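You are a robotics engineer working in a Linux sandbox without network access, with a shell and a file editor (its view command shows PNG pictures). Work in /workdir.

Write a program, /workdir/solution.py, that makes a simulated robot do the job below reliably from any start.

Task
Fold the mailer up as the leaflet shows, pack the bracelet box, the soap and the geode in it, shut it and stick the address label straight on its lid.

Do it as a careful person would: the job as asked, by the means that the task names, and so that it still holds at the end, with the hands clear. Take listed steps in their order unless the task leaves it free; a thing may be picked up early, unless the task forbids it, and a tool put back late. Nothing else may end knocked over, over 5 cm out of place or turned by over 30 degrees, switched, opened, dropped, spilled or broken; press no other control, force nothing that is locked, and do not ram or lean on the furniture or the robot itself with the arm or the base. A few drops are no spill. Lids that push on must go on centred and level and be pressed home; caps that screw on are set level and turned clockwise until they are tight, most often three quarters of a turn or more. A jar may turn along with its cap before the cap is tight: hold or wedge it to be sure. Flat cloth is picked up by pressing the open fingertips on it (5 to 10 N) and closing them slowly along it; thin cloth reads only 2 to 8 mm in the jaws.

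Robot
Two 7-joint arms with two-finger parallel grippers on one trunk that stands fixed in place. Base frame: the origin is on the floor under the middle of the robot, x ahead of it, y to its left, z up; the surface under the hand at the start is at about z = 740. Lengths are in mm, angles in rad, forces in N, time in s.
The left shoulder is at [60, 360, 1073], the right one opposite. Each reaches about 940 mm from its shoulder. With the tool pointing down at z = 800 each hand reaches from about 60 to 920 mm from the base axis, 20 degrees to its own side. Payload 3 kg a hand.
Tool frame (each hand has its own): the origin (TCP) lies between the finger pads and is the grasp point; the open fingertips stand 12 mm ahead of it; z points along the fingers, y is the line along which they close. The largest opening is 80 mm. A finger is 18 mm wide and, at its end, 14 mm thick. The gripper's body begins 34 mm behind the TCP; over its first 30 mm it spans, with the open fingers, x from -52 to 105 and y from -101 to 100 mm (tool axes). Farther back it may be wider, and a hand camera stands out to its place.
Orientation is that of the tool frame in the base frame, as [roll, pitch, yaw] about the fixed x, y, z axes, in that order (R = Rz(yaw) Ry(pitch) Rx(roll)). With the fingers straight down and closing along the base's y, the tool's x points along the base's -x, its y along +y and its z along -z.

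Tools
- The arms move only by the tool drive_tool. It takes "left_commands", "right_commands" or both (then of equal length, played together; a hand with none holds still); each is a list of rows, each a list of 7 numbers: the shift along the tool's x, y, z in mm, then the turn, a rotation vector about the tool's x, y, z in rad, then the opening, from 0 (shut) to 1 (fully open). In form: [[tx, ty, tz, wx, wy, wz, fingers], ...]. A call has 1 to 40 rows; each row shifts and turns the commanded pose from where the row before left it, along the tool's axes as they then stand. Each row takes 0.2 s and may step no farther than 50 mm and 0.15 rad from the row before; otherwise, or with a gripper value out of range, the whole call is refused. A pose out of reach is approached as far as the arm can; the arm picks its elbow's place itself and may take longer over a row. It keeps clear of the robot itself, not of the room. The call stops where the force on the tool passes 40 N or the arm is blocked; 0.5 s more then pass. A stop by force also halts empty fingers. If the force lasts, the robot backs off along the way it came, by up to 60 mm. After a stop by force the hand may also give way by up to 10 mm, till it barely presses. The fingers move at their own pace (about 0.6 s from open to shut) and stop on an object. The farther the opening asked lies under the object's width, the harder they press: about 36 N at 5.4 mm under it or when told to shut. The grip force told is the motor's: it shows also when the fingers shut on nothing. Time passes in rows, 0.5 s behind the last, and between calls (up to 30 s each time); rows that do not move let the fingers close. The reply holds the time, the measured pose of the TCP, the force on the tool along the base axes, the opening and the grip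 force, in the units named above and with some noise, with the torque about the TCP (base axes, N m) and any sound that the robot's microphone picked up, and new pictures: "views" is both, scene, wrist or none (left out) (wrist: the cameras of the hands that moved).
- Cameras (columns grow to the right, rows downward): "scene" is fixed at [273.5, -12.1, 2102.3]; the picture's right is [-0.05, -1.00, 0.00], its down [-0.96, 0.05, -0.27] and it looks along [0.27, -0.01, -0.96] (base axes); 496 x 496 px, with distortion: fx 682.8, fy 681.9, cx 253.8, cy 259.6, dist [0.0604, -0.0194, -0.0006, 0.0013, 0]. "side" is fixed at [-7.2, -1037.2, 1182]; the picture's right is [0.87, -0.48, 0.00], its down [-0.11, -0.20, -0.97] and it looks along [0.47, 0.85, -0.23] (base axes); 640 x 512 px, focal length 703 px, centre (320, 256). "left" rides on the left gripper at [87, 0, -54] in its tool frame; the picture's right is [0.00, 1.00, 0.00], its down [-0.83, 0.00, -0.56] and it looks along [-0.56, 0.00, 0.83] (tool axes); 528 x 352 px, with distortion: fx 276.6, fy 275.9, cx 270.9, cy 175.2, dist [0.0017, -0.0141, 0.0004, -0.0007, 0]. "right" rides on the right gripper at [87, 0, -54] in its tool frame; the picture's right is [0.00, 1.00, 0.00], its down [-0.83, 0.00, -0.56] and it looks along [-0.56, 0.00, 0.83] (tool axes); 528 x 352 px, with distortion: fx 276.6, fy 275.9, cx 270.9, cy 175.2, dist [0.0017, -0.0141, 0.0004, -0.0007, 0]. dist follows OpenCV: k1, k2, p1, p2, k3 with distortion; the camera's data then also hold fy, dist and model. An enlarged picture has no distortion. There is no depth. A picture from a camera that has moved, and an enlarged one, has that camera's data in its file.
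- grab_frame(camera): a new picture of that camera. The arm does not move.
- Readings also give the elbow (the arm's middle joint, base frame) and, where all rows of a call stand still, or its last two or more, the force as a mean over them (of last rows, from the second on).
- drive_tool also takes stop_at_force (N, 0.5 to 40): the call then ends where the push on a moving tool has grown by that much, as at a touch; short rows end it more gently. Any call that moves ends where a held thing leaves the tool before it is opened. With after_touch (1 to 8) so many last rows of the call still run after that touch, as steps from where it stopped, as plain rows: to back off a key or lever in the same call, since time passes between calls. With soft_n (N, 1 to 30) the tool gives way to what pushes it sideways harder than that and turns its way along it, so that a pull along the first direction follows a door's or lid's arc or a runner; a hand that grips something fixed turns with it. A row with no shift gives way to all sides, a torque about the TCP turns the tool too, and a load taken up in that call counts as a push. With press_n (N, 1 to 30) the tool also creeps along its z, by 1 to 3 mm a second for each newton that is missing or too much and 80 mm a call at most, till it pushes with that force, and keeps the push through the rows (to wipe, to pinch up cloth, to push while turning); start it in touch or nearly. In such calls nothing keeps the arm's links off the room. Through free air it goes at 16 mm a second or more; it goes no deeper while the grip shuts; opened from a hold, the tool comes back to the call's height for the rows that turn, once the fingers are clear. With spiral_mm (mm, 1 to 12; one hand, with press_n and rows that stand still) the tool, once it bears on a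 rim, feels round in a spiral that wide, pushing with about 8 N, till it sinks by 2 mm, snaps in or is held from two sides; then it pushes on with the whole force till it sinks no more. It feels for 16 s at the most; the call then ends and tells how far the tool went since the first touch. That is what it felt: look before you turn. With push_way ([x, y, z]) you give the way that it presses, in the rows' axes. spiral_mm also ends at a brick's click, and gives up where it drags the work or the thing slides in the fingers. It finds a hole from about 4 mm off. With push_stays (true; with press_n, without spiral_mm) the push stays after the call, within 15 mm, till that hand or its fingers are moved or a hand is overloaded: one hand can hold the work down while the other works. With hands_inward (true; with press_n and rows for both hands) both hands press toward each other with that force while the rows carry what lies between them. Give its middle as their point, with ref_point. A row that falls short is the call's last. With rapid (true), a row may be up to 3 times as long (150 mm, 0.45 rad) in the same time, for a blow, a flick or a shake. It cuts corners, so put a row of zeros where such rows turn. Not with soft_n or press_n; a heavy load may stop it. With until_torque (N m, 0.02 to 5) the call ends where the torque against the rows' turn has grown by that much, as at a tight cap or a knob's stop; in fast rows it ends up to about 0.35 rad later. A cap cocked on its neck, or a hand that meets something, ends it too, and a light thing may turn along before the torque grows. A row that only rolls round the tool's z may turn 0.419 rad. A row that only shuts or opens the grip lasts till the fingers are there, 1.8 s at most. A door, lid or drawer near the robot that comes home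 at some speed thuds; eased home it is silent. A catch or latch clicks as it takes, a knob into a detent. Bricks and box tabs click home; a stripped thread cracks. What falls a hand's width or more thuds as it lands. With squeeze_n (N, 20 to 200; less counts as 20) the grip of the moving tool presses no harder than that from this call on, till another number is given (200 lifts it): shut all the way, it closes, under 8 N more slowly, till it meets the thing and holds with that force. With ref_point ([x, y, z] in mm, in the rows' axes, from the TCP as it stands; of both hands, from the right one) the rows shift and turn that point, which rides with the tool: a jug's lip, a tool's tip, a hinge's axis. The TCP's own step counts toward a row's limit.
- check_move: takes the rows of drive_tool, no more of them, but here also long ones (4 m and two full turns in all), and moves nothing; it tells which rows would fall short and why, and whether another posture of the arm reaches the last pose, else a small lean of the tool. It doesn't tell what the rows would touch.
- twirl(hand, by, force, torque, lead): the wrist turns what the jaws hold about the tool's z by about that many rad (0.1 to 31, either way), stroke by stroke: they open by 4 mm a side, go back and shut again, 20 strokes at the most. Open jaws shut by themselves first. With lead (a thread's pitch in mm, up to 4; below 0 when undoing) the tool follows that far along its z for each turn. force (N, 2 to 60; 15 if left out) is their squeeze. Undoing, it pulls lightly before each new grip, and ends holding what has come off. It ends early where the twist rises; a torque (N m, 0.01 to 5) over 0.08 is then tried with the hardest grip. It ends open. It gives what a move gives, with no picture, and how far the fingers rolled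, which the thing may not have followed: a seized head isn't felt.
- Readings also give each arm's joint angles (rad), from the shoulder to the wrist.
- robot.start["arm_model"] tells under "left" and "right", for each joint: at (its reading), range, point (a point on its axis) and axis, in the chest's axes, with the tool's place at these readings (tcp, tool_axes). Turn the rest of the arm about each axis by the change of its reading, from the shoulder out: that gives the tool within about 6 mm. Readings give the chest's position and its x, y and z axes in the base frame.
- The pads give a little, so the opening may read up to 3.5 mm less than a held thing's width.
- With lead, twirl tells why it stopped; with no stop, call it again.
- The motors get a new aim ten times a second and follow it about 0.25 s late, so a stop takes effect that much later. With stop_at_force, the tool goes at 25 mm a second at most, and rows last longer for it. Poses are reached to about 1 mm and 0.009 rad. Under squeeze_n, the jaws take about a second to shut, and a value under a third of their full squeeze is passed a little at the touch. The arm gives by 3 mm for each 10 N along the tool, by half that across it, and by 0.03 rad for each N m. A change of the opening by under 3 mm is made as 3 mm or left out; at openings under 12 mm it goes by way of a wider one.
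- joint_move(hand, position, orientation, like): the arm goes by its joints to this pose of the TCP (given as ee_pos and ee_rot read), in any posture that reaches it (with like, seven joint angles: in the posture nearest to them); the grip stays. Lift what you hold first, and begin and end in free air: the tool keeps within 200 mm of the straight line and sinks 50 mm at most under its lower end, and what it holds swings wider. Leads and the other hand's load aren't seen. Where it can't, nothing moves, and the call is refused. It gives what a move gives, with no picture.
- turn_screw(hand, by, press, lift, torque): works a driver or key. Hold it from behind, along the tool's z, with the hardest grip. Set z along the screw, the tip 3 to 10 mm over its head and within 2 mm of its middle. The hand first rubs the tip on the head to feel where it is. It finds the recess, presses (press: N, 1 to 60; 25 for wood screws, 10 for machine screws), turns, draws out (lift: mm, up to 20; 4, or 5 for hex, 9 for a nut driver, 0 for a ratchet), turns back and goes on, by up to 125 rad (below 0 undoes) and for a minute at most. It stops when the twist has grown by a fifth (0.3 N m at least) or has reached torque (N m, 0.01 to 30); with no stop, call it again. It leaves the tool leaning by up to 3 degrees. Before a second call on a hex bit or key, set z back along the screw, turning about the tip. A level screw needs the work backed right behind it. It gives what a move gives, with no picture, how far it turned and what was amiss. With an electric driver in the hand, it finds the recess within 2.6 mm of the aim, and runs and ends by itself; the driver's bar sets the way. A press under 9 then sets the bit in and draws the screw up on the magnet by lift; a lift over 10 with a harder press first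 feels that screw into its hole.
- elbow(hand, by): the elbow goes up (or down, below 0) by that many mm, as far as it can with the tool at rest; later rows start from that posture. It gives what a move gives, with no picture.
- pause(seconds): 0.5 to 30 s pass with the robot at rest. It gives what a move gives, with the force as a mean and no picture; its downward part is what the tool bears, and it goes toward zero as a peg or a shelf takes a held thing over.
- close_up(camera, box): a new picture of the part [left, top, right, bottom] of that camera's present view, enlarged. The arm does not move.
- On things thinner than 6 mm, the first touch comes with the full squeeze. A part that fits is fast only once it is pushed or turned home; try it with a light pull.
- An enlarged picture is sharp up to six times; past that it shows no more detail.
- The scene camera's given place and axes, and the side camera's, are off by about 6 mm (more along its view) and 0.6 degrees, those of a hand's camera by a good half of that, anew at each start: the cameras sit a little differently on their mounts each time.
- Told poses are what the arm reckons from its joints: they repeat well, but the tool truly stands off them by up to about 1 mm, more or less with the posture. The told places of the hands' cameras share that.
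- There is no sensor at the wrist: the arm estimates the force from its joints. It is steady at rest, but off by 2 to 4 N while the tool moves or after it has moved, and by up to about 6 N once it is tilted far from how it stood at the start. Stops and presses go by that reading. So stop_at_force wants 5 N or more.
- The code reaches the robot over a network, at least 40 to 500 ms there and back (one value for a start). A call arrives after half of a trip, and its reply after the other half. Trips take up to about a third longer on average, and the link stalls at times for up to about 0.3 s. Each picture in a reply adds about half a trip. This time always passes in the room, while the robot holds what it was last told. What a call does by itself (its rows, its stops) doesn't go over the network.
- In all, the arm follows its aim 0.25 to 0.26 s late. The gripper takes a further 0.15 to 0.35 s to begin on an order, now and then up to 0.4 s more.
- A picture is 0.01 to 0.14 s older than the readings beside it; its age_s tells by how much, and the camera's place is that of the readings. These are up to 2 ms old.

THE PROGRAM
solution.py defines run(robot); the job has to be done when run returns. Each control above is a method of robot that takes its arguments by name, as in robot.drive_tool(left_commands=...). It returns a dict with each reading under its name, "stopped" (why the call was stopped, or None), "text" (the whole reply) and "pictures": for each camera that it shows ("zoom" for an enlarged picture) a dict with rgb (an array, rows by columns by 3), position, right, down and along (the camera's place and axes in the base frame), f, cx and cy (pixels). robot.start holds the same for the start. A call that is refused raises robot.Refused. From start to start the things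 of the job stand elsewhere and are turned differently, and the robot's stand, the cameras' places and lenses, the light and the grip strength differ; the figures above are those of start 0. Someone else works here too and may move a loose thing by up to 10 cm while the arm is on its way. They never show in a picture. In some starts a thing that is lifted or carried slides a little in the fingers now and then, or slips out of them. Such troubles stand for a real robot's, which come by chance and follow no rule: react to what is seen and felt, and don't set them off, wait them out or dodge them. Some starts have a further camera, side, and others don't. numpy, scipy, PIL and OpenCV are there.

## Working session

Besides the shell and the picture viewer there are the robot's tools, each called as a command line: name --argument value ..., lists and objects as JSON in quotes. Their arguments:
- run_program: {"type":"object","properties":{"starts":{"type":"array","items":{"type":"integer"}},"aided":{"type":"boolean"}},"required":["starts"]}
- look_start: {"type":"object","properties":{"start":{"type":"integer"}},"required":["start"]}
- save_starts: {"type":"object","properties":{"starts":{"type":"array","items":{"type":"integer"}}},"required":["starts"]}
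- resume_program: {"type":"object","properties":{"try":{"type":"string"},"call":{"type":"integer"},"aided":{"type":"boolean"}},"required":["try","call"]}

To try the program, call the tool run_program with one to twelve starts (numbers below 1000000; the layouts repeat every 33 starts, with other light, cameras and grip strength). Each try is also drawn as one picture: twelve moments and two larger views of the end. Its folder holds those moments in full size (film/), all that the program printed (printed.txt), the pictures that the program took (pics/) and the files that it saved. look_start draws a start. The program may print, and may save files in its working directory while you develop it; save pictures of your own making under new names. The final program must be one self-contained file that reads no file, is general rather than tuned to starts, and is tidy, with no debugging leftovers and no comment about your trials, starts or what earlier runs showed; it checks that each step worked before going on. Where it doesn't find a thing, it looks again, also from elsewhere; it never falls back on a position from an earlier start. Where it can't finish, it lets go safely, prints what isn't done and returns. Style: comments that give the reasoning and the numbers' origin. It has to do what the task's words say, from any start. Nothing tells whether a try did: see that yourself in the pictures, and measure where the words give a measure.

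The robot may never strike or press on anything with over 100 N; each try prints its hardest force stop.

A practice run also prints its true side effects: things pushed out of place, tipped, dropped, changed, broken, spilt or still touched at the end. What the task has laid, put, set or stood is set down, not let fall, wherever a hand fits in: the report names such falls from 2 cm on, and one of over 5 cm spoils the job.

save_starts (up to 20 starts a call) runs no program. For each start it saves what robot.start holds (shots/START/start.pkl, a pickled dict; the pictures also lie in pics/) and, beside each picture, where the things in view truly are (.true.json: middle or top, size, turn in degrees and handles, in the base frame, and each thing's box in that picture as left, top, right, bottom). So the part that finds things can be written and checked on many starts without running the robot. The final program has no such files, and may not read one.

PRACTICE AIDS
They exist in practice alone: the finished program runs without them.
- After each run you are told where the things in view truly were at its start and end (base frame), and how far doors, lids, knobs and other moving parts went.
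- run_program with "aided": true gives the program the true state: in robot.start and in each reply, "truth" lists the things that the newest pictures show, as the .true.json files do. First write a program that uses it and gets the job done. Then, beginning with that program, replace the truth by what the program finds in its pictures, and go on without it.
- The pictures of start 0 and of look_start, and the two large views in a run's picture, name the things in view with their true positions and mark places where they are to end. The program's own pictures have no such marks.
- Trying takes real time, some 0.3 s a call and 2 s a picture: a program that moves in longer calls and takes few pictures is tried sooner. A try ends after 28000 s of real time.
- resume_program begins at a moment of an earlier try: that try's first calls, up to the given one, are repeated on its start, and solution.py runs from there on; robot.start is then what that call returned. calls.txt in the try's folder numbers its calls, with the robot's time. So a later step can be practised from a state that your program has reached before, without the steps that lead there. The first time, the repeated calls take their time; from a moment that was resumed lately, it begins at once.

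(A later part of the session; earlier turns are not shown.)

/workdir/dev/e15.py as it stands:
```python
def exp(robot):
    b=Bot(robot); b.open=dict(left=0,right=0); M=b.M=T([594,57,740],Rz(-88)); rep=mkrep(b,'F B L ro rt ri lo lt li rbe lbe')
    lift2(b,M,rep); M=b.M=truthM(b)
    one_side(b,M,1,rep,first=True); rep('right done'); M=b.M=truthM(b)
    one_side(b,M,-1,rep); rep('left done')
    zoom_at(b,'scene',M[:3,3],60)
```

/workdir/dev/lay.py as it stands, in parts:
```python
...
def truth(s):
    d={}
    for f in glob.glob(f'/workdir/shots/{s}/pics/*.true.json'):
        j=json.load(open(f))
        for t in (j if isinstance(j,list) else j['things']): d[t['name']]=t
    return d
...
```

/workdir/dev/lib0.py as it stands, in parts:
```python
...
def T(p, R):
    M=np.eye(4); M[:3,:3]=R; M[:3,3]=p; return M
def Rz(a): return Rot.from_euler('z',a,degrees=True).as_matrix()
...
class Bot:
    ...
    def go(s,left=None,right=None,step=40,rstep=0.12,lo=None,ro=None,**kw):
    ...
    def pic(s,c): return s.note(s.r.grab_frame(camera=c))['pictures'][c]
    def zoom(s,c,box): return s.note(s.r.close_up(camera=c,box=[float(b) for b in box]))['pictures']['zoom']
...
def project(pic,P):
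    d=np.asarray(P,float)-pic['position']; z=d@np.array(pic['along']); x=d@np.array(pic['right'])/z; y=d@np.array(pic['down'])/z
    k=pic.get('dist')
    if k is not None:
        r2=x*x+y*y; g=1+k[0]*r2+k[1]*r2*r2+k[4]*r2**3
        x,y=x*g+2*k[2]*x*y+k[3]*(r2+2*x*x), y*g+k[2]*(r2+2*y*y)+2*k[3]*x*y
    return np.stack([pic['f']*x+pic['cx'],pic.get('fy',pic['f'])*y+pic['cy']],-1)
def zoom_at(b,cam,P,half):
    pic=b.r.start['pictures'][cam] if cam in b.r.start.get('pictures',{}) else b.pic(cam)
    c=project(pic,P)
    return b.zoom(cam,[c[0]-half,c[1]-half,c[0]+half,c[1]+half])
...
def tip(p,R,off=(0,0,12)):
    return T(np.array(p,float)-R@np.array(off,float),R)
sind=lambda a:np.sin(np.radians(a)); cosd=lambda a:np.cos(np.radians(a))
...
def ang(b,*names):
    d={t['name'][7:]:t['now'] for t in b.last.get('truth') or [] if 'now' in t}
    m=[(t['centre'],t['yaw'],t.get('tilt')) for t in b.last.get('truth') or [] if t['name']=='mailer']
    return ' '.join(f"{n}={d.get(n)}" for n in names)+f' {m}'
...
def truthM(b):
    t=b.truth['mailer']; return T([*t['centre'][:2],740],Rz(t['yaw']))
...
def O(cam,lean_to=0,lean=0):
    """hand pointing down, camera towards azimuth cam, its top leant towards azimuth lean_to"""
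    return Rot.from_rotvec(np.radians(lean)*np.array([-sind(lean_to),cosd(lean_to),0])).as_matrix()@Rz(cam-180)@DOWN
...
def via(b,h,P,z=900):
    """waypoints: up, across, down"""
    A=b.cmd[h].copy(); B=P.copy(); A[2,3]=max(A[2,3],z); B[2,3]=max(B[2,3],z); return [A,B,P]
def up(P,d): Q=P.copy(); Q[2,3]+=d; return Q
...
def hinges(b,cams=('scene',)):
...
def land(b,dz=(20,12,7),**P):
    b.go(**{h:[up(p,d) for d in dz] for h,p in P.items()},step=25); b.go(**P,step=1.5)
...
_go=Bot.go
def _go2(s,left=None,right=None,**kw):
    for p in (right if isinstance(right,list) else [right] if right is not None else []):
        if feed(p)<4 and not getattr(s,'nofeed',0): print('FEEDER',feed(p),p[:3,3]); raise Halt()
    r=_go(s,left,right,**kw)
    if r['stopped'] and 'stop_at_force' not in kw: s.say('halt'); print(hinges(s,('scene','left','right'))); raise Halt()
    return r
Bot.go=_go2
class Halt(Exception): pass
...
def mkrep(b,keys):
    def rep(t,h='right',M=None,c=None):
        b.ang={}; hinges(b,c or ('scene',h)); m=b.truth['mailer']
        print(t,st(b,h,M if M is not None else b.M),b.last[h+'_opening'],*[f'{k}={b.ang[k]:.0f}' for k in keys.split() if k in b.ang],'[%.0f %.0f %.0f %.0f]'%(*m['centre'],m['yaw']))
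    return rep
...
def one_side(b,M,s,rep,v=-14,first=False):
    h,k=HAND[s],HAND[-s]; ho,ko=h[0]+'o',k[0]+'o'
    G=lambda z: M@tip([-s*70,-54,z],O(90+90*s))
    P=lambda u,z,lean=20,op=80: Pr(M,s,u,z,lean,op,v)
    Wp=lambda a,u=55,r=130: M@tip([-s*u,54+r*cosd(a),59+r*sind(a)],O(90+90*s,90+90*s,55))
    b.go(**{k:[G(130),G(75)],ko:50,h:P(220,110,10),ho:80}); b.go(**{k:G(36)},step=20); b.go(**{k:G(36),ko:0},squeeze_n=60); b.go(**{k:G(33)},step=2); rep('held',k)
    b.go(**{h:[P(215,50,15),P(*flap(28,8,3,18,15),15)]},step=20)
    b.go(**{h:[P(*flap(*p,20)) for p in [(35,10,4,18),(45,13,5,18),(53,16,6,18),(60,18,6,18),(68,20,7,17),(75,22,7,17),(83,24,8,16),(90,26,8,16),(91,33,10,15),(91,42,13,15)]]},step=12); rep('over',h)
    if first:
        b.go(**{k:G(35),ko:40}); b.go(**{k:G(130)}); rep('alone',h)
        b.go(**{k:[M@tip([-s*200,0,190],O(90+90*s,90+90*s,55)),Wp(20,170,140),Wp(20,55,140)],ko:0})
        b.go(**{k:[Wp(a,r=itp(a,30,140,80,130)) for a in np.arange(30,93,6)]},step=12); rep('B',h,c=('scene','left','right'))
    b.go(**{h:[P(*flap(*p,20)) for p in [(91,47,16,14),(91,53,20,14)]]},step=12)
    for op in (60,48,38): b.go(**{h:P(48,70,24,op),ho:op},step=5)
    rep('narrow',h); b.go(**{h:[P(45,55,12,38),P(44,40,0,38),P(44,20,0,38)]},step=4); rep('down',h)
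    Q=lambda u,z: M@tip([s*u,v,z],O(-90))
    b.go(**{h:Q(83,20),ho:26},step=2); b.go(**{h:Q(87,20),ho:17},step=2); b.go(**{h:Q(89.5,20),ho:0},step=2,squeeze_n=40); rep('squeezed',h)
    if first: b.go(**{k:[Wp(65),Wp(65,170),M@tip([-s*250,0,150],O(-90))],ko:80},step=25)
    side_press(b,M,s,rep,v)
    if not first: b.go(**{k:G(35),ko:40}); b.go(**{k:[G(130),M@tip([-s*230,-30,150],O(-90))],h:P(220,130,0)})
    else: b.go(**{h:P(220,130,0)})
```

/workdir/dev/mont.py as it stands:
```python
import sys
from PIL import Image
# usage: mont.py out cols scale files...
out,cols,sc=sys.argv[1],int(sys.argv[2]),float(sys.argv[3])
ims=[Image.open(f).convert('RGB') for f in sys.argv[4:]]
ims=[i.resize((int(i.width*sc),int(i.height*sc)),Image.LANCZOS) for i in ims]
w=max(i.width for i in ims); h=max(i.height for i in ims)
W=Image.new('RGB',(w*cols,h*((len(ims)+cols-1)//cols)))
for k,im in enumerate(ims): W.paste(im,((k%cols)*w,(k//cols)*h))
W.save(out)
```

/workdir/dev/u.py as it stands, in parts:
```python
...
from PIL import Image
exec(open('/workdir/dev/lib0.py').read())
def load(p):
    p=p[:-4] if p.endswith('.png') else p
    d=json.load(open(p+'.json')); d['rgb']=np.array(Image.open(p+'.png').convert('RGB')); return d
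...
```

resume_program --try "036_start17" --call 204 --aided true

```text
start 17: the program ran to its end; ended at 385 s after 49 calls; force stops 0; side effects: mailer flap is still touched; mailer right side is still touched; mailer right inner is still touched; picture: runs/046_start17/film.png
truly, at the start (base frame, mm): mailer middle [602.0, 39.0, 741.0], turned -107.0 degrees; bracelet box middle [584.0, 470.0, 749.0], turned 92.0 degrees; mailer inside top [606.0, 38.0, 743.0], turned -107.0 degrees; soap middle [590.0, 311.0, 749.0], turned 177.0 degrees; geode middle [851.0, 270.0, 749.0], turned -89.0 degrees; address label middle [752.0, -299.0, 815.0], turned -84.0 degrees; mailer right front ear middle [490.0, -45.0, 741.0], turned to -0.0 degrees (shut 90.0, open 0.0); mailer right wall top middle [556.0, -109.0, 741.0], turned to 0.0 degrees (shut 90.0, open 0.0); mailer right outer wall middle [565.0, -78.0, 741.0], turned to -0.0 degrees (shut 90.0, open 0.0); mailer right inner wall middle [546.0, -139.0, 741.0], turned to 0.0 degrees (shut 90.0, open 0.0); mailer front wall middle [523.0, 64.0, 741.0], turned to 0.0 degrees (shut 90.0, open 0.0); mailer right back ear middle [646.0, -94.0, 741.0], turned to 0.0 degrees (shut 90.0, open 0.0); mailer left front ear middle [558.0, 172.0, 741.0], turned to -0.0 degrees (shut 90.0, open 0.0); mailer left inner wall middle [658.0, 217.0, 741.0], turned to 0.0 degrees (shut 90.0, open 0.0); candle cup middle [572.0, 656.0, 754.0], turned 90.0 degrees; mailer left wall top middle [648.0, 187.0, 741.0], turned to 0.0 degrees (shut 90.0, open 0.0)
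truly, at the end (base frame, mm): mailer middle [577.0, 59.0, 741.0], turned -74.0 degrees; bracelet box middle [584.0, 470.0, 749.0], turned 92.0 degrees; mailer inside top [580.0, 60.0, 743.0], turned -74.0 degrees; soap middle [699.0, 430.0, 749.0], turned 177.0 degrees; geode middle [851.0, 270.0, 749.0], turned -89.0 degrees; address label middle [752.0, -299.0, 815.0], turned -84.0 degrees; mailer right front ear middle [568.0, -37.0, 772.0], turned to 89.2 degrees (shut 90.0, open 0.0); mailer right inner wall middle [598.0, -18.0, 774.0], turned to 84.1 degrees (shut 90.0, open 0.0); mailer right outer wall middle [602.0, -32.0, 771.0], turned to 88.8 degrees (shut 90.0, open 0.0); mailer right wall top middle [601.0, -29.0, 800.0], turned to 79.8 degrees (shut 90.0, open 0.0); mailer tuck flap middle [640.0, 77.0, 927.0], turned to 24.9 degrees (shut 90.0, open 0.0); mailer right back ear middle [630.0, -20.0, 769.0], turned to 89.4 degrees (shut 90.0, open 0.0); mailer front wall middle [521.0, 43.0, 770.0], turned to 82.3 degrees (shut 90.0, open 0.0); mailer lid middle [638.0, 76.0, 851.0], turned to -9.6 degrees (shut 90.0, open 0.0); mailer left lid wing middle [610.0, 175.0, 852.0], turned to -1.0 degrees (shut 90.0, open 0.0); mailer back wall middle [629.0, 73.0, 771.0], turned to 89.5 degrees (shut 90.0, open 0.0)
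truly, parts that move: mailer right front ear turns from 90 (shut) to 0 (open) degrees: -0 at the start, -0 to 90.2 on the way, 89.2 at the end; mailer right wall top turns from 90 (shut) to 0 (open) degrees: 0 at the start, -0.2 to 88.7 on the way, 79.8 at the end; mailer right outer wall turns from 90 (shut) to 0 (open) degrees: -0 at the start, -0 to 90.5 on the way, 88.8 at the end; mailer right inner wall turns from 90 (shut) to 0 (open) degrees: 0 at the start, 0 to 92.1 on the way, 84.1 at the end; mailer front wall turns from 90 (shut) to 0 (open) degrees: 0 at the start, 0 to 89.9 on the way, 82.3 at the end; mailer right back ear turns from 90 (shut) to 0 (open) degrees: 0 at the start, 0 to 94.3 on the way, 89.4 at the end; mailer left front ear turns from 90 (shut) to 0 (open) degrees: -0 at the start, -0 to 89.6 on the way, 89.5 at the end; mailer left inner wall turns from 90 (shut) to 0 (open) degrees: 0 at the start, 0 to 9.6 on the way, 1.3 at the end
lift1 r [259.8  -0.2  39. ] F [ 3.5 -0.8 -0.5] 78.4 ro=9 rt=10 ri=10 lo=9 lt=10 li=10 rbe=82 lbe=81 [594 57 741 -88]
lift2 r [179.   -0.9 110. ] F [ 0.6 -1.9 -0.1] 79.4 ro=63 rt=16 ri=9 lo=61 lt=19 li=10 rbe=82 lbe=81 [594 57 741 -88]
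rest r [279.7  -0.1 120.6] F [-1.2 -1.2 -0.3] 79.4 ro=33 rt=6 ri=1 lo=32 lt=8 li=1 rbe=82 lbe=81 [594 57 741 -88]
held l [-70.5 -53.8  32.1] F [ 0.8 -0.6  0.7] 2.8 F=90 B=67 rt=6 ri=1 lo=31 lt=8 li=1 lbe=81 [594 59 742 -88]
over r [107.  -14.6  70.3] F [ 4.  -1.1 -0.3] 78.8 F=90 ro=90 rt=40 ri=12 lo=31 lt=8 rbe=94 lbe=81 [595 60 742 -88]
alone r [106.1 -14.6  70.9] F [ 0.6 -1.4  1.6] 79.8 F=82 ro=90 rt=40 ri=11 lo=31 lt=8 rbe=94 [594 62 741 -87]
B r [106.2 -15.1  70.4] F [ 1.6 -1.7  0.5] 79.4 F=82 L=-6 ro=90 rt=34 ri=6 rbe=90 [577 75 742 -77]
narrow r [ 79.3 -14.4  57.5] F [ 1.5 -0.2  1.5] 37.8 F=82 L=-6 ro=85 rt=77 ri=8 rbe=89 [578 75 741 -77]
down r [ 77.7 -14.9  20.9] F [-0.8 -2.2  1.4] 37.8 F=83 B=90 L=-12 ro=89 rt=89 ri=63 rbe=89 [574 60 741 -72]
STOP stopped in row 4 (right hand): the held thing left the tool; the comma
halt t 383.9 | l [645.5 124.  934.1] F [ 3.5 -0.7  1.2] o 0.0 | r [582.5 -27.1 772.4] F [-3.   0.9  1.4] o 21.0
B=90 F=82 L=-10 rbe=89 rfe=89 ri=84 ro=89 rt=80 tuck=25 [577,59,742 y-74 t0]
```

```bash
cd /workdir
python - <<'E'
s=open('/workdir/dev/lib0.py').read()
s=s.replace("for a in np.arange(30,93,6)]","for a in np.arange(30,79,6)]").replace("[Wp(65),Wp(65,170)","[Wp(58),Wp(58,170)")
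s=s.replace("""    r=_go(s,left,right,**kw)
""","""    r=_go(s,left,right,**kw)
    for _ in range(3):
        if r['stopped'] and 'held thing' in r['stopped']: r=_go(s,*[p[-1] if isinstance(p,list) else p for p in (left,right)],**kw)
""")
open('/workdir/dev/lib0.py','w').write(s)
E
cat dev/lib0.py dev/e15.py > solution.py
```

```text
(no output)
```

resume_program --try "036_start17" --call 204 --aided true

```text
start 17: the program ran to its end; ended at 459 s after 104 calls; force stops 0; side effects: none; picture: runs/047_start17/film.png
truly, at the start (base frame, mm): mailer middle [602.0, 39.0, 741.0], turned -107.0 degrees; bracelet box middle [584.0, 470.0, 749.0], turned 92.0 degrees; mailer inside top [606.0, 38.0, 743.0], turned -107.0 degrees; soap middle [590.0, 311.0, 749.0], turned 177.0 degrees; geode middle [851.0, 270.0, 749.0], turned -89.0 degrees; address label middle [752.0, -299.0, 815.0], turned -84.0 degrees; mailer right front ear middle [490.0, -45.0, 741.0], turned to -0.0 degrees (shut 90.0, open 0.0); mailer right wall top middle [556.0, -109.0, 741.0], turned to 0.0 degrees (shut 90.0, open 0.0); mailer right outer wall middle [565.0, -78.0, 741.0], turned to -0.0 degrees (shut 90.0, open 0.0); mailer right inner wall middle [546.0, -139.0, 741.0], turned to 0.0 degrees (shut 90.0, open 0.0); mailer front wall middle [523.0, 64.0, 741.0], turned to 0.0 degrees (shut 90.0, open 0.0); mailer right back ear middle [646.0, -94.0, 741.0], turned to 0.0 degrees (shut 90.0, open 0.0); mailer left front ear middle [558.0, 172.0, 741.0], turned to -0.0 degrees (shut 90.0, open 0.0); mailer left inner wall middle [658.0, 217.0, 741.0], turned to 0.0 degrees (shut 90.0, open 0.0); candle cup middle [572.0, 656.0, 754.0], turned 90.0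 degrees; mailer left wall top middle [648.0, 187.0, 741.0], turned to 0.0 degrees (shut 90.0, open 0.0)
truly, at the end (base frame, mm): mailer middle [595.0, 57.0, 741.0], turned -88.0 degrees; bracelet box middle [584.0, 470.0, 749.0], turned 92.0 degrees; mailer inside top [599.0, 57.0, 743.0], turned -88.0 degrees; soap middle [699.0, 430.0, 749.0], turned 177.0 degrees; geode middle [851.0, 270.0, 749.0], turned -89.0 degrees; address label middle [752.0, -299.0, 815.0], turned -84.0 degrees; mailer right lid wing middle [672.0, -43.0, 849.0], turned to 0.1 degrees (shut 90.0, open 0.0); mailer right wall top middle [599.0, -33.0, 800.0], turned to 83.9 degrees (shut 90.0, open 0.0); mailer left lid wing middle [664.0, 163.0, 849.0], turned to -1.3 degrees (shut 90.0, open 0.0); mailer right outer wall middle [599.0, -36.0, 771.0], turned to 89.5 degrees (shut 90.0, open 0.0); mailer right front ear middle [568.0, -34.0, 769.0], turned to 89.5 degrees (shut 90.0, open 0.0); mailer right inner wall middle [598.0, -29.0, 772.0], turned to 95.3 degrees (shut 90.0, open 0.0); mailer left wall top middle [591.0, 147.0, 799.0], turned to 93.2 degrees (shut 90.0, open 0.0); mailer right back ear middle [629.0, -32.0, 769.0], turned to 89.5 degrees (shut 90.0, open 0.0); mailer left outer wall middle [591.0, 151.0, 771.0], turned to 89.5 degrees (shut 90.0, open 0.0); mailer left front ear middle [561.0, 146.0, 769.0], turned to 89.5 degrees (shut 90.0, open 0.0)
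truly, parts that move: mailer right front ear turns from 90 (shut) to 0 (open) degrees: -0 at the start, -0 to 90.6 on the way, 89.5 at the end; mailer right wall top turns from 90 (shut) to 0 (open) degrees: 0 at the start, -0.2 to 90.6 on the way, 83.9 at the end; mailer right outer wall turns from 90 (shut) to 0 (open) degrees: -0 at the start, -0 to 90.5 on the way, 89.5 at the end; mailer right inner wall turns from 90 (shut) to 0 (open) degrees: 0 at the start, 0 to 109.2 on the way, 95.3 at the end; mailer front wall turns from 90 (shut) to 0 (open) degrees: 0 at the start, 0 to 90 on the way, 89.9 at the end; mailer right back ear turns from 90 (shut) to 0 (open) degrees: 0 at the start, 0 to 94.4 on the way, 89.5 at the end; mailer left front ear turns from 90 (shut) to 0 (open) degrees: -0 at the start, -0 to 90.1 on the way, 89.5 at the end; mailer left inner wall turns from 90 (shut) to 0 (open) degrees: 0 at the start, 0 to 107.9 on the way, 86.1 at the end
lift1 r [260.   -0.4  39.1] F [ 3.1 -1.1 -0.6] 78.8 ro=9 rt=10 ri=10 lo=8 lt=10 li=10 rbe=82 lbe=81 [594 57 741 -88]
lift2 r [178.9  -0.6 110.1] F [ 1.1 -1.7  0. ] 79.4 ro=62 rt=16 ri=9 lo=61 lt=18 li=10 rbe=82 lbe=81 [594 57 741 -88]
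rest r [279.1  -0.6 120.5] F [-1.2 -1.  -0.9] 79.4 ro=32 rt=7 ri=1 lo=32 lt=7 li=1 rbe=82 lbe=81 [594 57 741 -88]
held l [-70.6 -53.5  33.5] F [ 0.  -2.5  3.8] 2.8 F=90 B=67 rt=7 ri=1 lo=31 lt=7 li=1 lbe=81 [595 59 742 -88]
over r [106.7 -14.3  69.8] F [ 3.7 -0.9  0.3] 78.8 F=90 ro=90 rt=41 ri=13 lo=31 lt=7 rbe=94 lbe=81 [595 60 742 -88]
alone r [105.7 -14.7  70.4] F [ 1.  -0.8  1.5] 79.8 F=82 ro=90 rt=41 ri=11 lo=31 lt=7 rbe=94 [595 61 741 -88]
B r [106.5 -14.8  70.3] F [ 1.8 -1.8  1.1] 79.4 F=82 L=-13 ro=90 rt=34 ri=6 rbe=90 [583 74 742 -80]
narrow r [ 79.1 -14.4  58.1] F [1.8 0.  3.3] 37.8 F=82 L=-13 ro=86 rt=76 ri=8 rbe=89 [583 74 741 -80]
down r [ 77.9 -14.6  20.4] F [ 0.  -2.5  2.5] 38.1 F=84 B=89 L=-17 ro=89 rt=90 ri=60 rbe=89 [580 59 741 -76]
squeezed r [ 90.6 -14.8  20.7] F [ 0.9 -2.5  2.4] 9.4 F=82 L=-8 ro=90 rt=71 ri=109 rbe=90 [595 57 741 -87]
let go r [ 90.5 -15.2  80. ] F [-0.4 -1.4 -2.4] 30.4 F=82 B=88 L=-18 ro=90 rt=71 ri=108 li=1 rbe=90 [596 56 741 -88]
TXT heard: click, click
pressed r [87.4  0.  62.9] F [ 2.6 -8.8 23.9] 0.0 F=83 B=83 L=-19 ro=90 rt=84 ri=97 li=1 rbe=90 [596 56 741 -88]
right done r [273.8 -13.3 130.7] F [-0.3 -1.3 -0.4] 0.0 ro=90 rt=84 lo=25 lt=7 li=1 lbe=81 [596 56 741 -88]
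held r [ 71.5 -54.5  36. ] F [ 1.7 -2.3  5.1] 2.8 F=90 B=88 ro=90 rt=84 ri=95 lt=7 li=1 rbe=90 [596 56 742 -88]
over l [-107.6  -15.1   69. ] F [-3.   2.9 -1.1] 79.1 F=90 ro=90 rt=84 ri=95 lo=90 lt=44 li=12 lbe=90 [596 55 742 -88]
narrow l [-79.7 -15.2  55.3] F [-2.2  1.7  0.1] 38.1 F=90 ro=90 rt=84 ri=95 lo=87 lt=84 li=8 lbe=89 [596 56 742 -88]
down l [-78.1 -15.3  18.7] F [1.5 0.1 1.7] 38.1 F=90 ro=90 rt=84 ri=95 lo=89 lt=98 li=49 lbe=89 [595 56 741 -88]
squeezed l [-91.7 -15.1  20.4] F [1.9 1.  2.3] 9.4 F=90 ro=90 rt=84 ri=95 lo=90 lt=72 li=108 lbe=90 [595 57 741 -88]
let go l [-90.5 -16.1  78.2] F [ 0.6 -1.1 -2.2] 30.4 F=90 ro=90 rt=84 ri=95 lo=90 lt=79 li=100 lbe=90 [595 57 742 -88]
TXT heard: click, click
pressed l [-88.   -1.4  61.7] F [-1.8 -9.  27.5] 0.0 F=90 ro=90 rt=84 ri=95 lo=90 lt=94 li=86 lbe=90 [595 57 741 -88]
left done r [231.2 -30.7 150.1] F [-0.8 -2.3 -0.7] 39.9 ro=90 rt=84 ri=95 lo=90 lt=93 rbe=90 [595 57 741 -88]
```

```bash
cd /workdir
tail -2 runs/047_start17/calls.txt; python - <<'E'
import json
for s in (0,3,17):
    for c in ('scene','right'):
        for t in (lambda d: d if isinstance(d,list) else d.get('things',d))(json.load(open(f'/workdir/shots/{s}/pics/000_{c}.true.json'))):
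            if 'label' in t['name']: print(s,c,t)
E
cat > dev/e17.py <<'E'
def exp(robot):
    b=Bot(robot); b.open=dict(left=0,right=1); b.nofeed=1
    Lb=T([752,-299,815],Rz(6))
    for p,R in (([-20,0,70],O(180)),([-95,0,10],O(180,180,-0)),([-30,-150,10],O(-90+180,-90,60))):
        P=Lb@tip(p,R); b.go(right=via(b,'right',P,930),ro=80); pic=b.pic('right')
        c=project(pic,Lb[:3,3]); b.zoom('right',[c[0]-130,c[1]-90,c[0]+130,c[1]+90])
    b.go(right=up(b.cmd['right'],100))
    print([t for t in b.truth.values() if 'label' in t['name']])
E
cat dev/lib0.py dev/e17.py > solution.py
```

```text
307 458.1 s grab_frame
308 458.5 s close_up
0 scene {'name': 'address label', 'centre': [613.0, -336.0, 815.0], 'size': [88.0, 46.0, 0.0], 'yaw': -92.0, 'tilt': 0, 'foot_top_z': [815.0, 816.0], 'box': [394, 255, 440, 280]}
0 scene {'name': 'label feeder', 'centre': [673.0, -338.0, 777.0], 'size': [120.0, 118.0, 75.0], 'yaw': -92.0, 'tilt': 0, 'foot_top_z': [740.0, 815.0], 'box': [434, 233, 446, 269]}
0 right {'name': 'address label', 'centre': [613.0, -336.0, 815.0], 'size': [88.0, 46.0, 0.0], 'yaw': -92.0, 'tilt': 0, 'foot_top_z': [815.0, 816.0], 'box': [40, 36, 157, 96]}
0 right {'name': 'label feeder', 'centre': [673.0, -338.0, 777.0], 'size': [120.0, 118.0, 75.0], 'yaw': -92.0, 'tilt': 0, 'foot_top_z': [740.0, 815.0], 'box': [41, 60, 201, 178]}
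3 scene {'name': 'address label', 'centre': [691.0, -420.0, 815.0], 'size': [88.0, 46.0, 0.0], 'yaw': -53.0, 'tilt': 0, 'foot_top_z': [815.0, 816.0], 'box': [382, 237, 415, 263]}
3 right {'name': 'address label', 'centre': [691.0, -420.0, 815.0], 'size': [88.0, 46.0, 0.0], 'yaw': -53.0, 'tilt': 0, 'foot_top_z': [815.0, 816.0], 'box': [148, 197, 209, 240]}
17 scene {'name': 'address label', 'centre': [752.0, -299.0, 815.0], 'size': [88.0, 46.0, 0.0], 'yaw': -84.0, 'tilt': 0, 'foot_top_z': [815.0, 816.0], 'box': [323, 137, 363, 174]}
17 right {'name': 'address label', 'centre': [752.0, -299.0, 815.0], 'size': [88.0, 46.0, 0.0], 'yaw': -84.0, 'tilt': 0, 'foot_top_z': [815.0, 816.0]}
```

```bash
cd /workdir; sed -i 's/(\[-30,-150,10\],O(-90+180,-90,60))/([-25,-100,12],O(-90,-90,55))/' dev/e17.py; cat dev/lib0.py dev/e17.py > solution.py
```

```text
(no output)
```

resume_program --try "047_start17" --call 308 --aided true

```text
start 17: the program crashed; ended at 465 s after 6 calls; force stops 0; side effects: none; picture: runs/048_start17/film.png
truly, at the start (base frame, mm): mailer middle [602.0, 39.0, 741.0], turned -107.0 degrees; bracelet box middle [584.0, 470.0, 749.0], turned 92.0 degrees; mailer inside top [606.0, 38.0, 743.0], turned -107.0 degrees; soap middle [590.0, 311.0, 749.0], turned 177.0 degrees; geode middle [851.0, 270.0, 749.0], turned -89.0 degrees; address label middle [752.0, -299.0, 815.0], turned -84.0 degrees; mailer right front ear middle [490.0, -45.0, 741.0], turned to -0.0 degrees (shut 90.0, open 0.0); mailer right wall top middle [556.0, -109.0, 741.0], turned to 0.0 degrees (shut 90.0, open 0.0); mailer right outer wall middle [565.0, -78.0, 741.0], turned to -0.0 degrees (shut 90.0, open 0.0); mailer right inner wall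 middle [546.0, -139.0, 741.0], turned to 0.0 degrees (shut 90.0, open 0.0); mailer front wall middle [523.0, 64.0, 741.0], turned to 0.0 degrees (shut 90.0, open 0.0); mailer right back ear middle [646.0, -94.0, 741.0], turned to 0.0 degrees (shut 90.0, open 0.0); mailer left front ear middle [558.0, 172.0, 741.0], turned to -0.0 degrees (shut 90.0, open 0.0); mailer left inner wall middle [658.0, 217.0, 741.0], turned to 0.0 degrees (shut 90.0, open 0.0); candle cup middle [572.0, 656.0, 754.0], turned 90.0 degrees; mailer left wall top middle [648.0, 187.0, 741.0], turned to 0.0 degrees (shut 90.0, open 0.0)
truly, at the end (base frame, mm): mailer middle [595.0, 57.0, 741.0], turned -88.0 degrees; bracelet box middle [584.0, 470.0, 749.0], turned 92.0 degrees; mailer inside top [599.0, 57.0, 743.0], turned -88.0 degrees; soap middle [699.0, 430.0, 749.0], turned 177.0 degrees; geode middle [851.0, 270.0, 749.0], turned -89.0 degrees; address label middle [752.0, -299.0, 815.0], turned -84.0 degrees; label feeder middle [811.0, -292.0, 777.0], turned -84.0 degrees; mailer left lid wing middle [664.0, 163.0, 849.0], turned to -1.3 degrees (shut 90.0, open 0.0); mailer left wall top middle [591.0, 147.0, 799.0], turned to 93.2 degrees (shut 90.0, open 0.0); mailer left outer wall middle [591.0, 151.0, 771.0], turned to 89.5 degrees (shut 90.0, open 0.0); mailer left front ear middle [561.0, 146.0, 769.0], turned to 89.5 degrees (shut 90.0, open 0.0); mailer left inner wall middle [591.0, 143.0, 771.0], turned to 86.1 degrees (shut 90.0, open 0.0); mailer left back ear middle [622.0, 148.0, 769.0], turned to 89.5 degrees (shut 90.0, open 0.0); mailer right lid wing middle [672.0, -43.0, 849.0], turned to 0.1 degrees (shut 90.0, open 0.0); mailer right wall top middle [599.0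, -33.0, 800.0], turned to 83.9 degrees (shut 90.0, open 0.0); mailer right outer wall middle [599.0, -36.0, 771.0], turned to 89.5 degrees (shut 90.0, open 0.0)
truly, parts that move: mailer right front ear turns from 90 (shut) to 0 (open) degrees: -0 at the start, -0 to 90.6 on the way, 89.5 at the end; mailer right wall top turns from 90 (shut) to 0 (open) degrees: 0 at the start, -0.2 to 90.6 on the way, 83.9 at the end; mailer right outer wall turns from 90 (shut) to 0 (open) degrees: -0 at the start, -0 to 90.5 on the way, 89.5 at the end; mailer right inner wall turns from 90 (shut) to 0 (open) degrees: 0 at the start, 0 to 109.2 on the way, 95.3 at the end; mailer front wall turns from 90 (shut) to 0 (open) degrees: 0 at the start, 0 to 90 on the way, 89.9 at the end; mailer right back ear turns from 90 (shut) to 0 (open) degrees: 0 at the start, 0 to 94.4 on the way, 89.5 at the end; mailer left front ear turns from 90 (shut) to 0 (open) degrees: -0 at the start, -0 to 90.1 on the way, 89.5 at the end; mailer left inner wall turns from 90 (shut) to 0 (open) degrees: 0 at the start, 0 to 107.9 on the way, 86.1 at the end
Traceback (most recent call last):
  File "solution.py", line 169, in run
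    try: exp(robot)
         ~~~^^^^^^^
  File "solution.py", line 256, in exp
    c=project(pic,Lb[:3,3]); b.zoom('right',[c[0]-130,c[1]-90,c[0]+130,c[1]+90])
                             ~~~~~~^^^^^^^^^^^^^^^^^^^^^^^^^^^^^^^^^^^^^^^^^^^^^
  File "solution.py", line 49, in zoom
    def zoom(s,c,box): return s.note(s.r.close_up(camera=c,box=[float(b) for b in box]))['pictures']['zoom']
                                     ~~~~~~~~~~~~^^^^^^^^^^^^^^^^^^^^^^^^^^^^^^^^^^^^^^
Refused: 442.36261920100355 is not a number from 0 to 352
```

```bash
cd /workdir; python - <<'E'
s=open('/workdir/dev/e17.py').read()
s=s.replace("c=project(pic,Lb[:3,3]); b.zoom('right',[c[0]-130,c[1]-90,c[0]+130,c[1]+90])","pass")
s=s.replace("([-20,0,70],O(180)),([-95,0,10],O(180,180,-0))","([10,0,50],O(180)),([-62,0,12],O(180,180,45))")
open('/workdir/dev/e17.py','w').write(s)
E
cat dev/lib0.py dev/e17.py > solution.py; ls runs/048_start17/pics
```

```text
358_zoom.json
358_zoom.png
361_right.json
361_right.png
362_zoom.json
362_zoom.png
364_right.json
364_right.png
```

resume_program --try "047_start17" --call 308 --aided true

```text
start 17: the program ran to its end; ended at 472 s after 7 calls; force stops 0; side effects: none; picture: runs/049_start17/film.png
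truly, at the start (base frame, mm): mailer middle [602.0, 39.0, 741.0], turned -107.0 degrees; bracelet box middle [584.0, 470.0, 749.0], turned 92.0 degrees; mailer inside top [606.0, 38.0, 743.0], turned -107.0 degrees; soap middle [590.0, 311.0, 749.0], turned 177.0 degrees; geode middle [851.0, 270.0, 749.0], turned -89.0 degrees; address label middle [752.0, -299.0, 815.0], turned -84.0 degrees; mailer right front ear middle [490.0, -45.0, 741.0], turned to -0.0 degrees (shut 90.0, open 0.0); mailer right wall top middle [556.0, -109.0, 741.0], turned to 0.0 degrees (shut 90.0, open 0.0); mailer right outer wall middle [565.0, -78.0, 741.0], turned to -0.0 degrees (shut 90.0, open 0.0); mailer right inner wall middle [546.0, -139.0, 741.0], turned to 0.0 degrees (shut 90.0, open 0.0); mailer front wall middle [523.0, 64.0, 741.0], turned to 0.0 degrees (shut 90.0, open 0.0); mailer right back ear middle [646.0, -94.0, 741.0], turned to 0.0 degrees (shut 90.0, open 0.0); mailer left front ear middle [558.0, 172.0, 741.0], turned to -0.0 degrees (shut 90.0, open 0.0); mailer left inner wall middle [658.0, 217.0, 741.0], turned to 0.0 degrees (shut 90.0, open 0.0); candle cup middle [572.0, 656.0, 754.0], turned 90.0 degrees; mailer left wall top middle [648.0, 187.0, 741.0], turned to 0.0 degrees (shut 90.0, open 0.0)
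truly, at the end (base frame, mm): mailer middle [595.0, 57.0, 741.0], turned -88.0 degrees; bracelet box middle [584.0, 470.0, 749.0], turned 92.0 degrees; mailer inside top [599.0, 57.0, 743.0], turned -88.0 degrees; soap middle [699.0, 430.0, 749.0], turned 177.0 degrees; geode middle [851.0, 270.0, 749.0], turned -89.0 degrees; address label middle [752.0, -299.0, 815.0], turned -84.0 degrees; mailer left lid wing middle [664.0, 163.0, 849.0], turned to -1.3 degrees (shut 90.0, open 0.0); mailer left wall top middle [591.0, 147.0, 799.0], turned to 93.2 degrees (shut 90.0, open 0.0); mailer left outer wall middle [591.0, 151.0, 771.0], turned to 89.5 degrees (shut 90.0, open 0.0); label feeder middle [811.0, -292.0, 777.0], turned -84.0 degrees; mailer left front ear middle [561.0, 146.0, 769.0], turned to 89.5 degrees (shut 90.0, open 0.0); mailer left inner wall middle [591.0, 143.0, 771.0], turned to 86.1 degrees (shut 90.0, open 0.0); mailer left back ear middle [622.0, 148.0, 769.0], turned to 89.5 degrees (shut 90.0, open 0.0); mailer lid middle [667.0, 60.0, 849.0], turned to -19.0 degrees (shut 90.0, open 0.0); mailer tuck flap middle [683.0, 61.0, 923.0], turned to 24.2 degrees (shut 90.0, open 0.0); mailer front wall middle [541.0, 55.0, 770.0], turned to 89.9 degrees (shut 90.0, open 0.0)
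truly, parts that move: mailer right front ear turns from 90 (shut) to 0 (open) degrees: -0 at the start, -0 to 89.5 on the way, 89.5 at the end; mailer right wall top turns from 90 (shut) to 0 (open) degrees: 0 at the start, 0 to 83.9 on the way, 83.9 at the end; mailer right outer wall turns from 90 (shut) to 0 (open) degrees: -0 at the start, -0 to 89.5 on the way, 89.5 at the end; mailer right inner wall turns from 90 (shut) to 0 (open) degrees: 0 at the start, 0 to 95.3 on the way, 95.3 at the end; mailer front wall turns from 90 (shut) to 0 (open) degrees: 0 at the start, 0 to 89.9 on the way, 89.9 at the end; mailer right back ear turns from 90 (shut) to 0 (open) degrees: 0 at the start, 0 to 89.5 on the way, 89.5 at the end; mailer left front ear turns from 90 (shut) to 0 (open) degrees: -0 at the start, -0 to 89.5 on the way, 89.5 at the end; mailer left inner wall turns from 90 (shut) to 0 (open) degrees: 0 at the start, 0 to 86.1 on the way, 86.1 at the end
[{'name': 'address label', 'centre': [752.0, -299.0, 815.0], 'size': [88.0, 46.0, 0.0], 'yaw': -84.0, 'tilt': 0, 'foot_top_z': [815.0, 816.0]}, {'name': 'label feeder', 'centre': [811.0, -292.0, 777.0], 'size': [120.0, 118.0, 75.0], 'yaw': -84.0, 'tilt': 0, 'foot_top_z': [740.0, 815.0]}]
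```

```bash
cd /workdir; ls runs/049_start17/pics; python dev/mont.py /tmp/m.png 2 1.2 runs/049_start17/pics/*_right.png runs/048_start17/pics/362_zoom.png
```

```text
359_zoom.json
359_zoom.png
361_right.json
361_right.png
363_right.json
363_right.png
365_right.json
365_right.png
```

View /tmp/m.png

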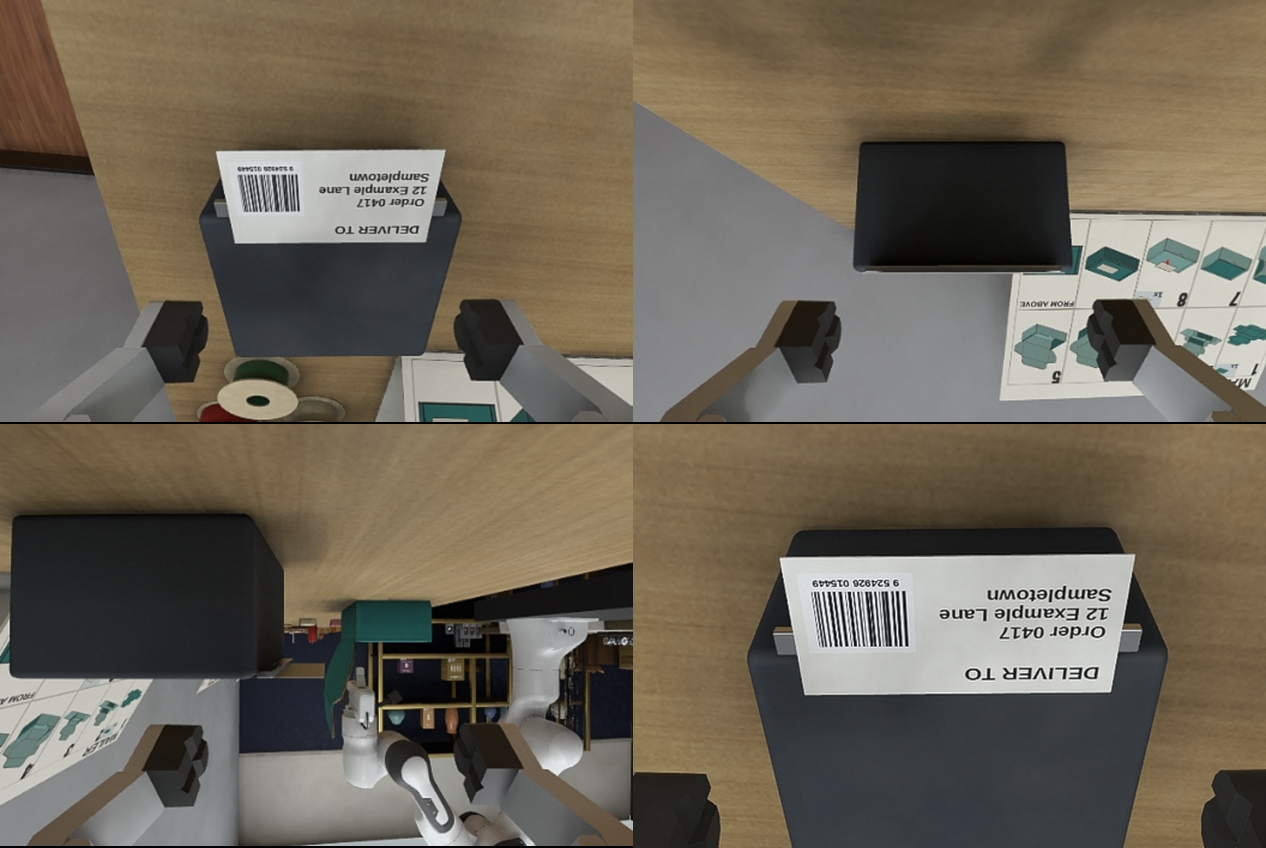

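```bash
cd /workdir
cat >> dev/lib0.py <<'E'
def pack(b,M,name,u,floor,rep):
    t=b.truth[name]; az=t['yaw']+(90 if t['size'][0]<t['size'][1] else 0); az=(az-90)%180+90; w=min(t['size'][:2])
    P=tip([*t['centre'][:2],749],O(az)); z=max(17.5,floor+9.5); Q=M@tip([u,2,z],O(-90))
    b.go(left=via(b,'left',up(P,60),900),lo=80); land(b,left=P); b.go(left=P,lo=0,squeeze_n=20); g=b.last['left_opening']; print(name,t['size'],t['yaw'],'grip',g,b.last['left_grip_force'],b.last['left_force'])
    b.go(left=[up(P,110),up(Q,100)]); print('  carried',b.last['left_opening'],b.last['left_force']); b.go(left=up(Q,8),step=20); b.go(left=Q,step=3); b.go(left=Q,lo=g+9); b.go(left=up(Q,110),step=25)
    b.go(left=M@tip([-200,-30,150],O(-90))); hinges(b); t=b.truth[name]; print('  at',(np.linalg.inv(M)@[*t['centre'],1])[:3],t['yaw'],t['tilt'])
def knee(phi,r=51.3):
    """distance from lid hinge to the tuck point r, and angle of that chord ahead of the lid"""
    x,y=104+r*cosd(phi),r*sind(phi); return np.hypot(x,y),np.degrees(np.arctan2(y,x))
E
cat > dev/e18.py <<'E'
def exp(robot):
    b=Bot(robot); b.open=dict(left=0,right=.5); M=b.M=T([595,57,740],Rz(-88)); rep=mkrep(b,'F B L tuck rt ri rw lw')
    Q=lambda z: M@tip([88,0,z],O(-90,-90,8))
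    b.go(right=[Q(130),Q(72)],ro=0); b.go(right=Q(66),step=3); b.go(right=Q(49),step=1.5); rep('pressed'); b.go(right=[Q(66),Q(130),M@tip([230,-30,150],O(-90))])
    b.go(left=M@tip([-150,-30,230],O(-90))); hinges(b,('scene','left'))
    pack(b,M,'bracelet box',-35,3,rep); pack(b,M,'geode',38,3,rep); pack(b,M,'soap',-35,22,rep)
    rep('packed'); M=b.M=truthM(b); zoom_at(b,'scene',M[:3,3],60)
    lam=90+b.ang['L']; c,g=knee(b.ang['tuck']); a0=lam+g
    K=lambda a,c,l=0: M@tip([0,54+c*cosd(a),59+c*sind(a)],O(180,90,l))
    b.go(right=[K(a0,c+70),K(a0,c+8)],step=30); b.go(right=K(a0,c-4),step=2); rep('touch')
    for ps in ([(a0+2,142),(a0+4,136)],[(a0+7,128),(a0+9,120)],[(90,110),(92,100)],[(92,92),(92,86)],[(92,80),(92,75)]):
        b.go(right=[K(*p) for p in ps],step=4); rep(ps[-1][1],c=('scene','left','right'))
    robot.pause(seconds=5); b.go(right=[K(92,130),K(92,200)],step=12); b.go(right=M@tip([230,-30,200],O(-90))); rep('rest'); zoom_at(b,'scene',M[:3,3],60)
E
cat dev/lib0.py dev/e18.py > solution.py
```

```text
(no output)
```

resume_program --try "047_start17" --call 308 --aided true

```text
start 17: the program ran to its end; ended at 505 s after 29 calls; force stops 1, the hardest at 55 N; side effects: mailer flap is still touched; order geode is still touched; picture: runs/050_start17/film.png
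truly, at the start (base frame, mm): mailer middle [602.0, 39.0, 741.0], turned -107.0 degrees; bracelet box middle [584.0, 470.0, 749.0], turned 92.0 degrees; mailer inside top [606.0, 38.0, 743.0], turned -107.0 degrees; soap middle [590.0, 311.0, 749.0], turned 177.0 degrees; geode middle [851.0, 270.0, 749.0], turned -89.0 degrees; address label middle [752.0, -299.0, 815.0], turned -84.0 degrees; mailer right front ear middle [490.0, -45.0, 741.0], turned to -0.0 degrees (shut 90.0, open 0.0); mailer right wall top middle [556.0, -109.0, 741.0], turned to 0.0 degrees (shut 90.0, open 0.0); mailer right outer wall middle [565.0, -78.0, 741.0], turned to -0.0 degrees (shut 90.0, open 0.0); mailer right inner wall middle [546.0, -139.0, 741.0], turned to 0.0 degrees (shut 90.0, open 0.0); mailer front wall middle [523.0, 64.0, 741.0], turned to 0.0 degrees (shut 90.0, open 0.0); mailer right back ear middle [646.0, -94.0, 741.0], turned to 0.0 degrees (shut 90.0, open 0.0); mailer left front ear middle [558.0, 172.0, 741.0], turned to -0.0 degrees (shut 90.0, open 0.0); mailer left inner wall middle [658.0, 217.0, 741.0], turned to 0.0 degrees (shut 90.0, open 0.0); candle cup middle [572.0, 656.0, 754.0], turned 90.0 degrees; mailer left wall top middle [648.0, 187.0, 741.0], turned to 0.0 degrees (shut 90.0, open 0.0)
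truly, at the end (base frame, mm): mailer middle [467.0, 20.0, 742.0], turned -88.0 degrees; bracelet box middle [470.0, 49.0, 753.0], turned 93.0 degrees; mailer inside top [471.0, 20.0, 744.0], turned -88.0 degrees; soap middle [699.0, 430.0, 749.0], turned 177.0 degrees; address label middle [752.0, -299.0, 815.0], turned -84.0 degrees; mailer lid middle [546.0, 22.0, 846.0], turned to -28.0 degrees (shut 90.0, open 0.0); mailer tuck flap middle [573.0, 23.0, 917.0], turned to 22.7 degrees (shut 90.0, open 0.0); mailer right lid wing middle [549.0, -81.0, 846.0], turned to 0.1 degrees (shut 90.0, open 0.0); mailer back wall middle [521.0, 21.0, 771.0], turned to 90.5 degrees (shut 90.0, open 0.0); mailer left lid wing middle [544.0, 125.0, 846.0], turned to -1.3 degrees (shut 90.0, open 0.0); mailer right back ear middle [499.0, -69.0, 769.0], turned to 89.5 degrees (shut 90.0, open 0.0); mailer left back ear middle [495.0, 111.0, 769.0], turned to 89.5 degrees (shut 90.0, open 0.0); mailer right wall top middle [470.0, -70.0, 800.0], turned to 92.6 degrees (shut 90.0, open 0.0); mailer left wall top middle [465.0, 110.0, 800.0], turned to 93.1 degrees (shut 90.0, open 0.0); mailer right inner wall middle [469.0, -66.0, 772.0], turned to 86.7 degrees (shut 90.0, open 0.0); mailer right outer wall middle [470.0, -74.0, 772.0], turned to 89.5 degrees (shut 90.0, open 0.0)
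truly, parts that move: mailer right front ear turns from 90 (shut) to 0 (open) degrees: -0 at the start, -0 to 90 on the way, 89.5 at the end; mailer right wall top turns from 90 (shut) to 0 (open) degrees: 0 at the start, 0 to 93.9 on the way, 92.6 at the end; mailer right outer wall turns from 90 (shut) to 0 (open) degrees: -0 at the start, -0 to 90.4 on the way, 89.5 at the end; mailer right inner wall turns from 90 (shut) to 0 (open) degrees: 0 at the start, 0 to 95.3 on the way, 86.7 at the end; mailer front wall turns from 90 (shut) to 0 (open) degrees: 0 at the start, 0 to 89.9 on the way, 89.9 at the end; mailer right back ear turns from 90 (shut) to 0 (open) degrees: 0 at the start, 0 to 90.1 on the way, 89.5 at the end; mailer left front ear turns from 90 (shut) to 0 (open) degrees: -0 at the start, -0 to 89.5 on the way, 89.5 at the end; mailer left inner wall turns from 90 (shut) to 0 (open) degrees: 0 at the start, 0 to 86.1 on the way, 86.1 at the end
pressed r [86.7  0.9 61.8] F [  3.  -11.1  26.9] 0.0 F=90 B=89 L=-19 tuck=24 rt=94 ri=86 rw=0 [595 57 741 -88]
bracelet box [56.0, 88.0, 19.0] 92.0 grip 54.2 19.6 [0.1, -0.2, 1.8]
  carried 54.2 [-0.1, 0.2, -0.9]
  at [-37.    0.3  12. ] 92.0 0
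geode [48.0, 56.0, 19.0] -89.0 grip 47.2 19.3 [-2.8, -0.7, 0.3]
  carried 47.2 [1.4, 1.8, -1.2]
STOP stopped in row 4 (left hand): the force on the tool passed its limit a
halt t 503.8 | l [608.8  18.  856.5] F [ 0.1 -0.8 -1.9] o 47.2 | r [ 573.8 -173.8  901.4] F [-1.1  0.5 -0.8] o 0.0
B=90 L=-28 lbe=90 lt=93 rbe=90 ri=87 ro=90 rt=93 tuck=23 [467,20,742 y-88 t1]
```

```bash
cd /workdir
sed -i "s/b.go(left=via(b,'left',up(P,60),900),lo=80)/b.go(left=via(b,'left',up(P,60),990),lo=80)/; s/b.go(left=\[up(P,110),up(Q,100)\])/b.go(left=via(b,'left',up(Q,100),1000))/" dev/lib0.py; cat dev/lib0.py dev/e18.py > solution.py
```

```text
(no output)
```

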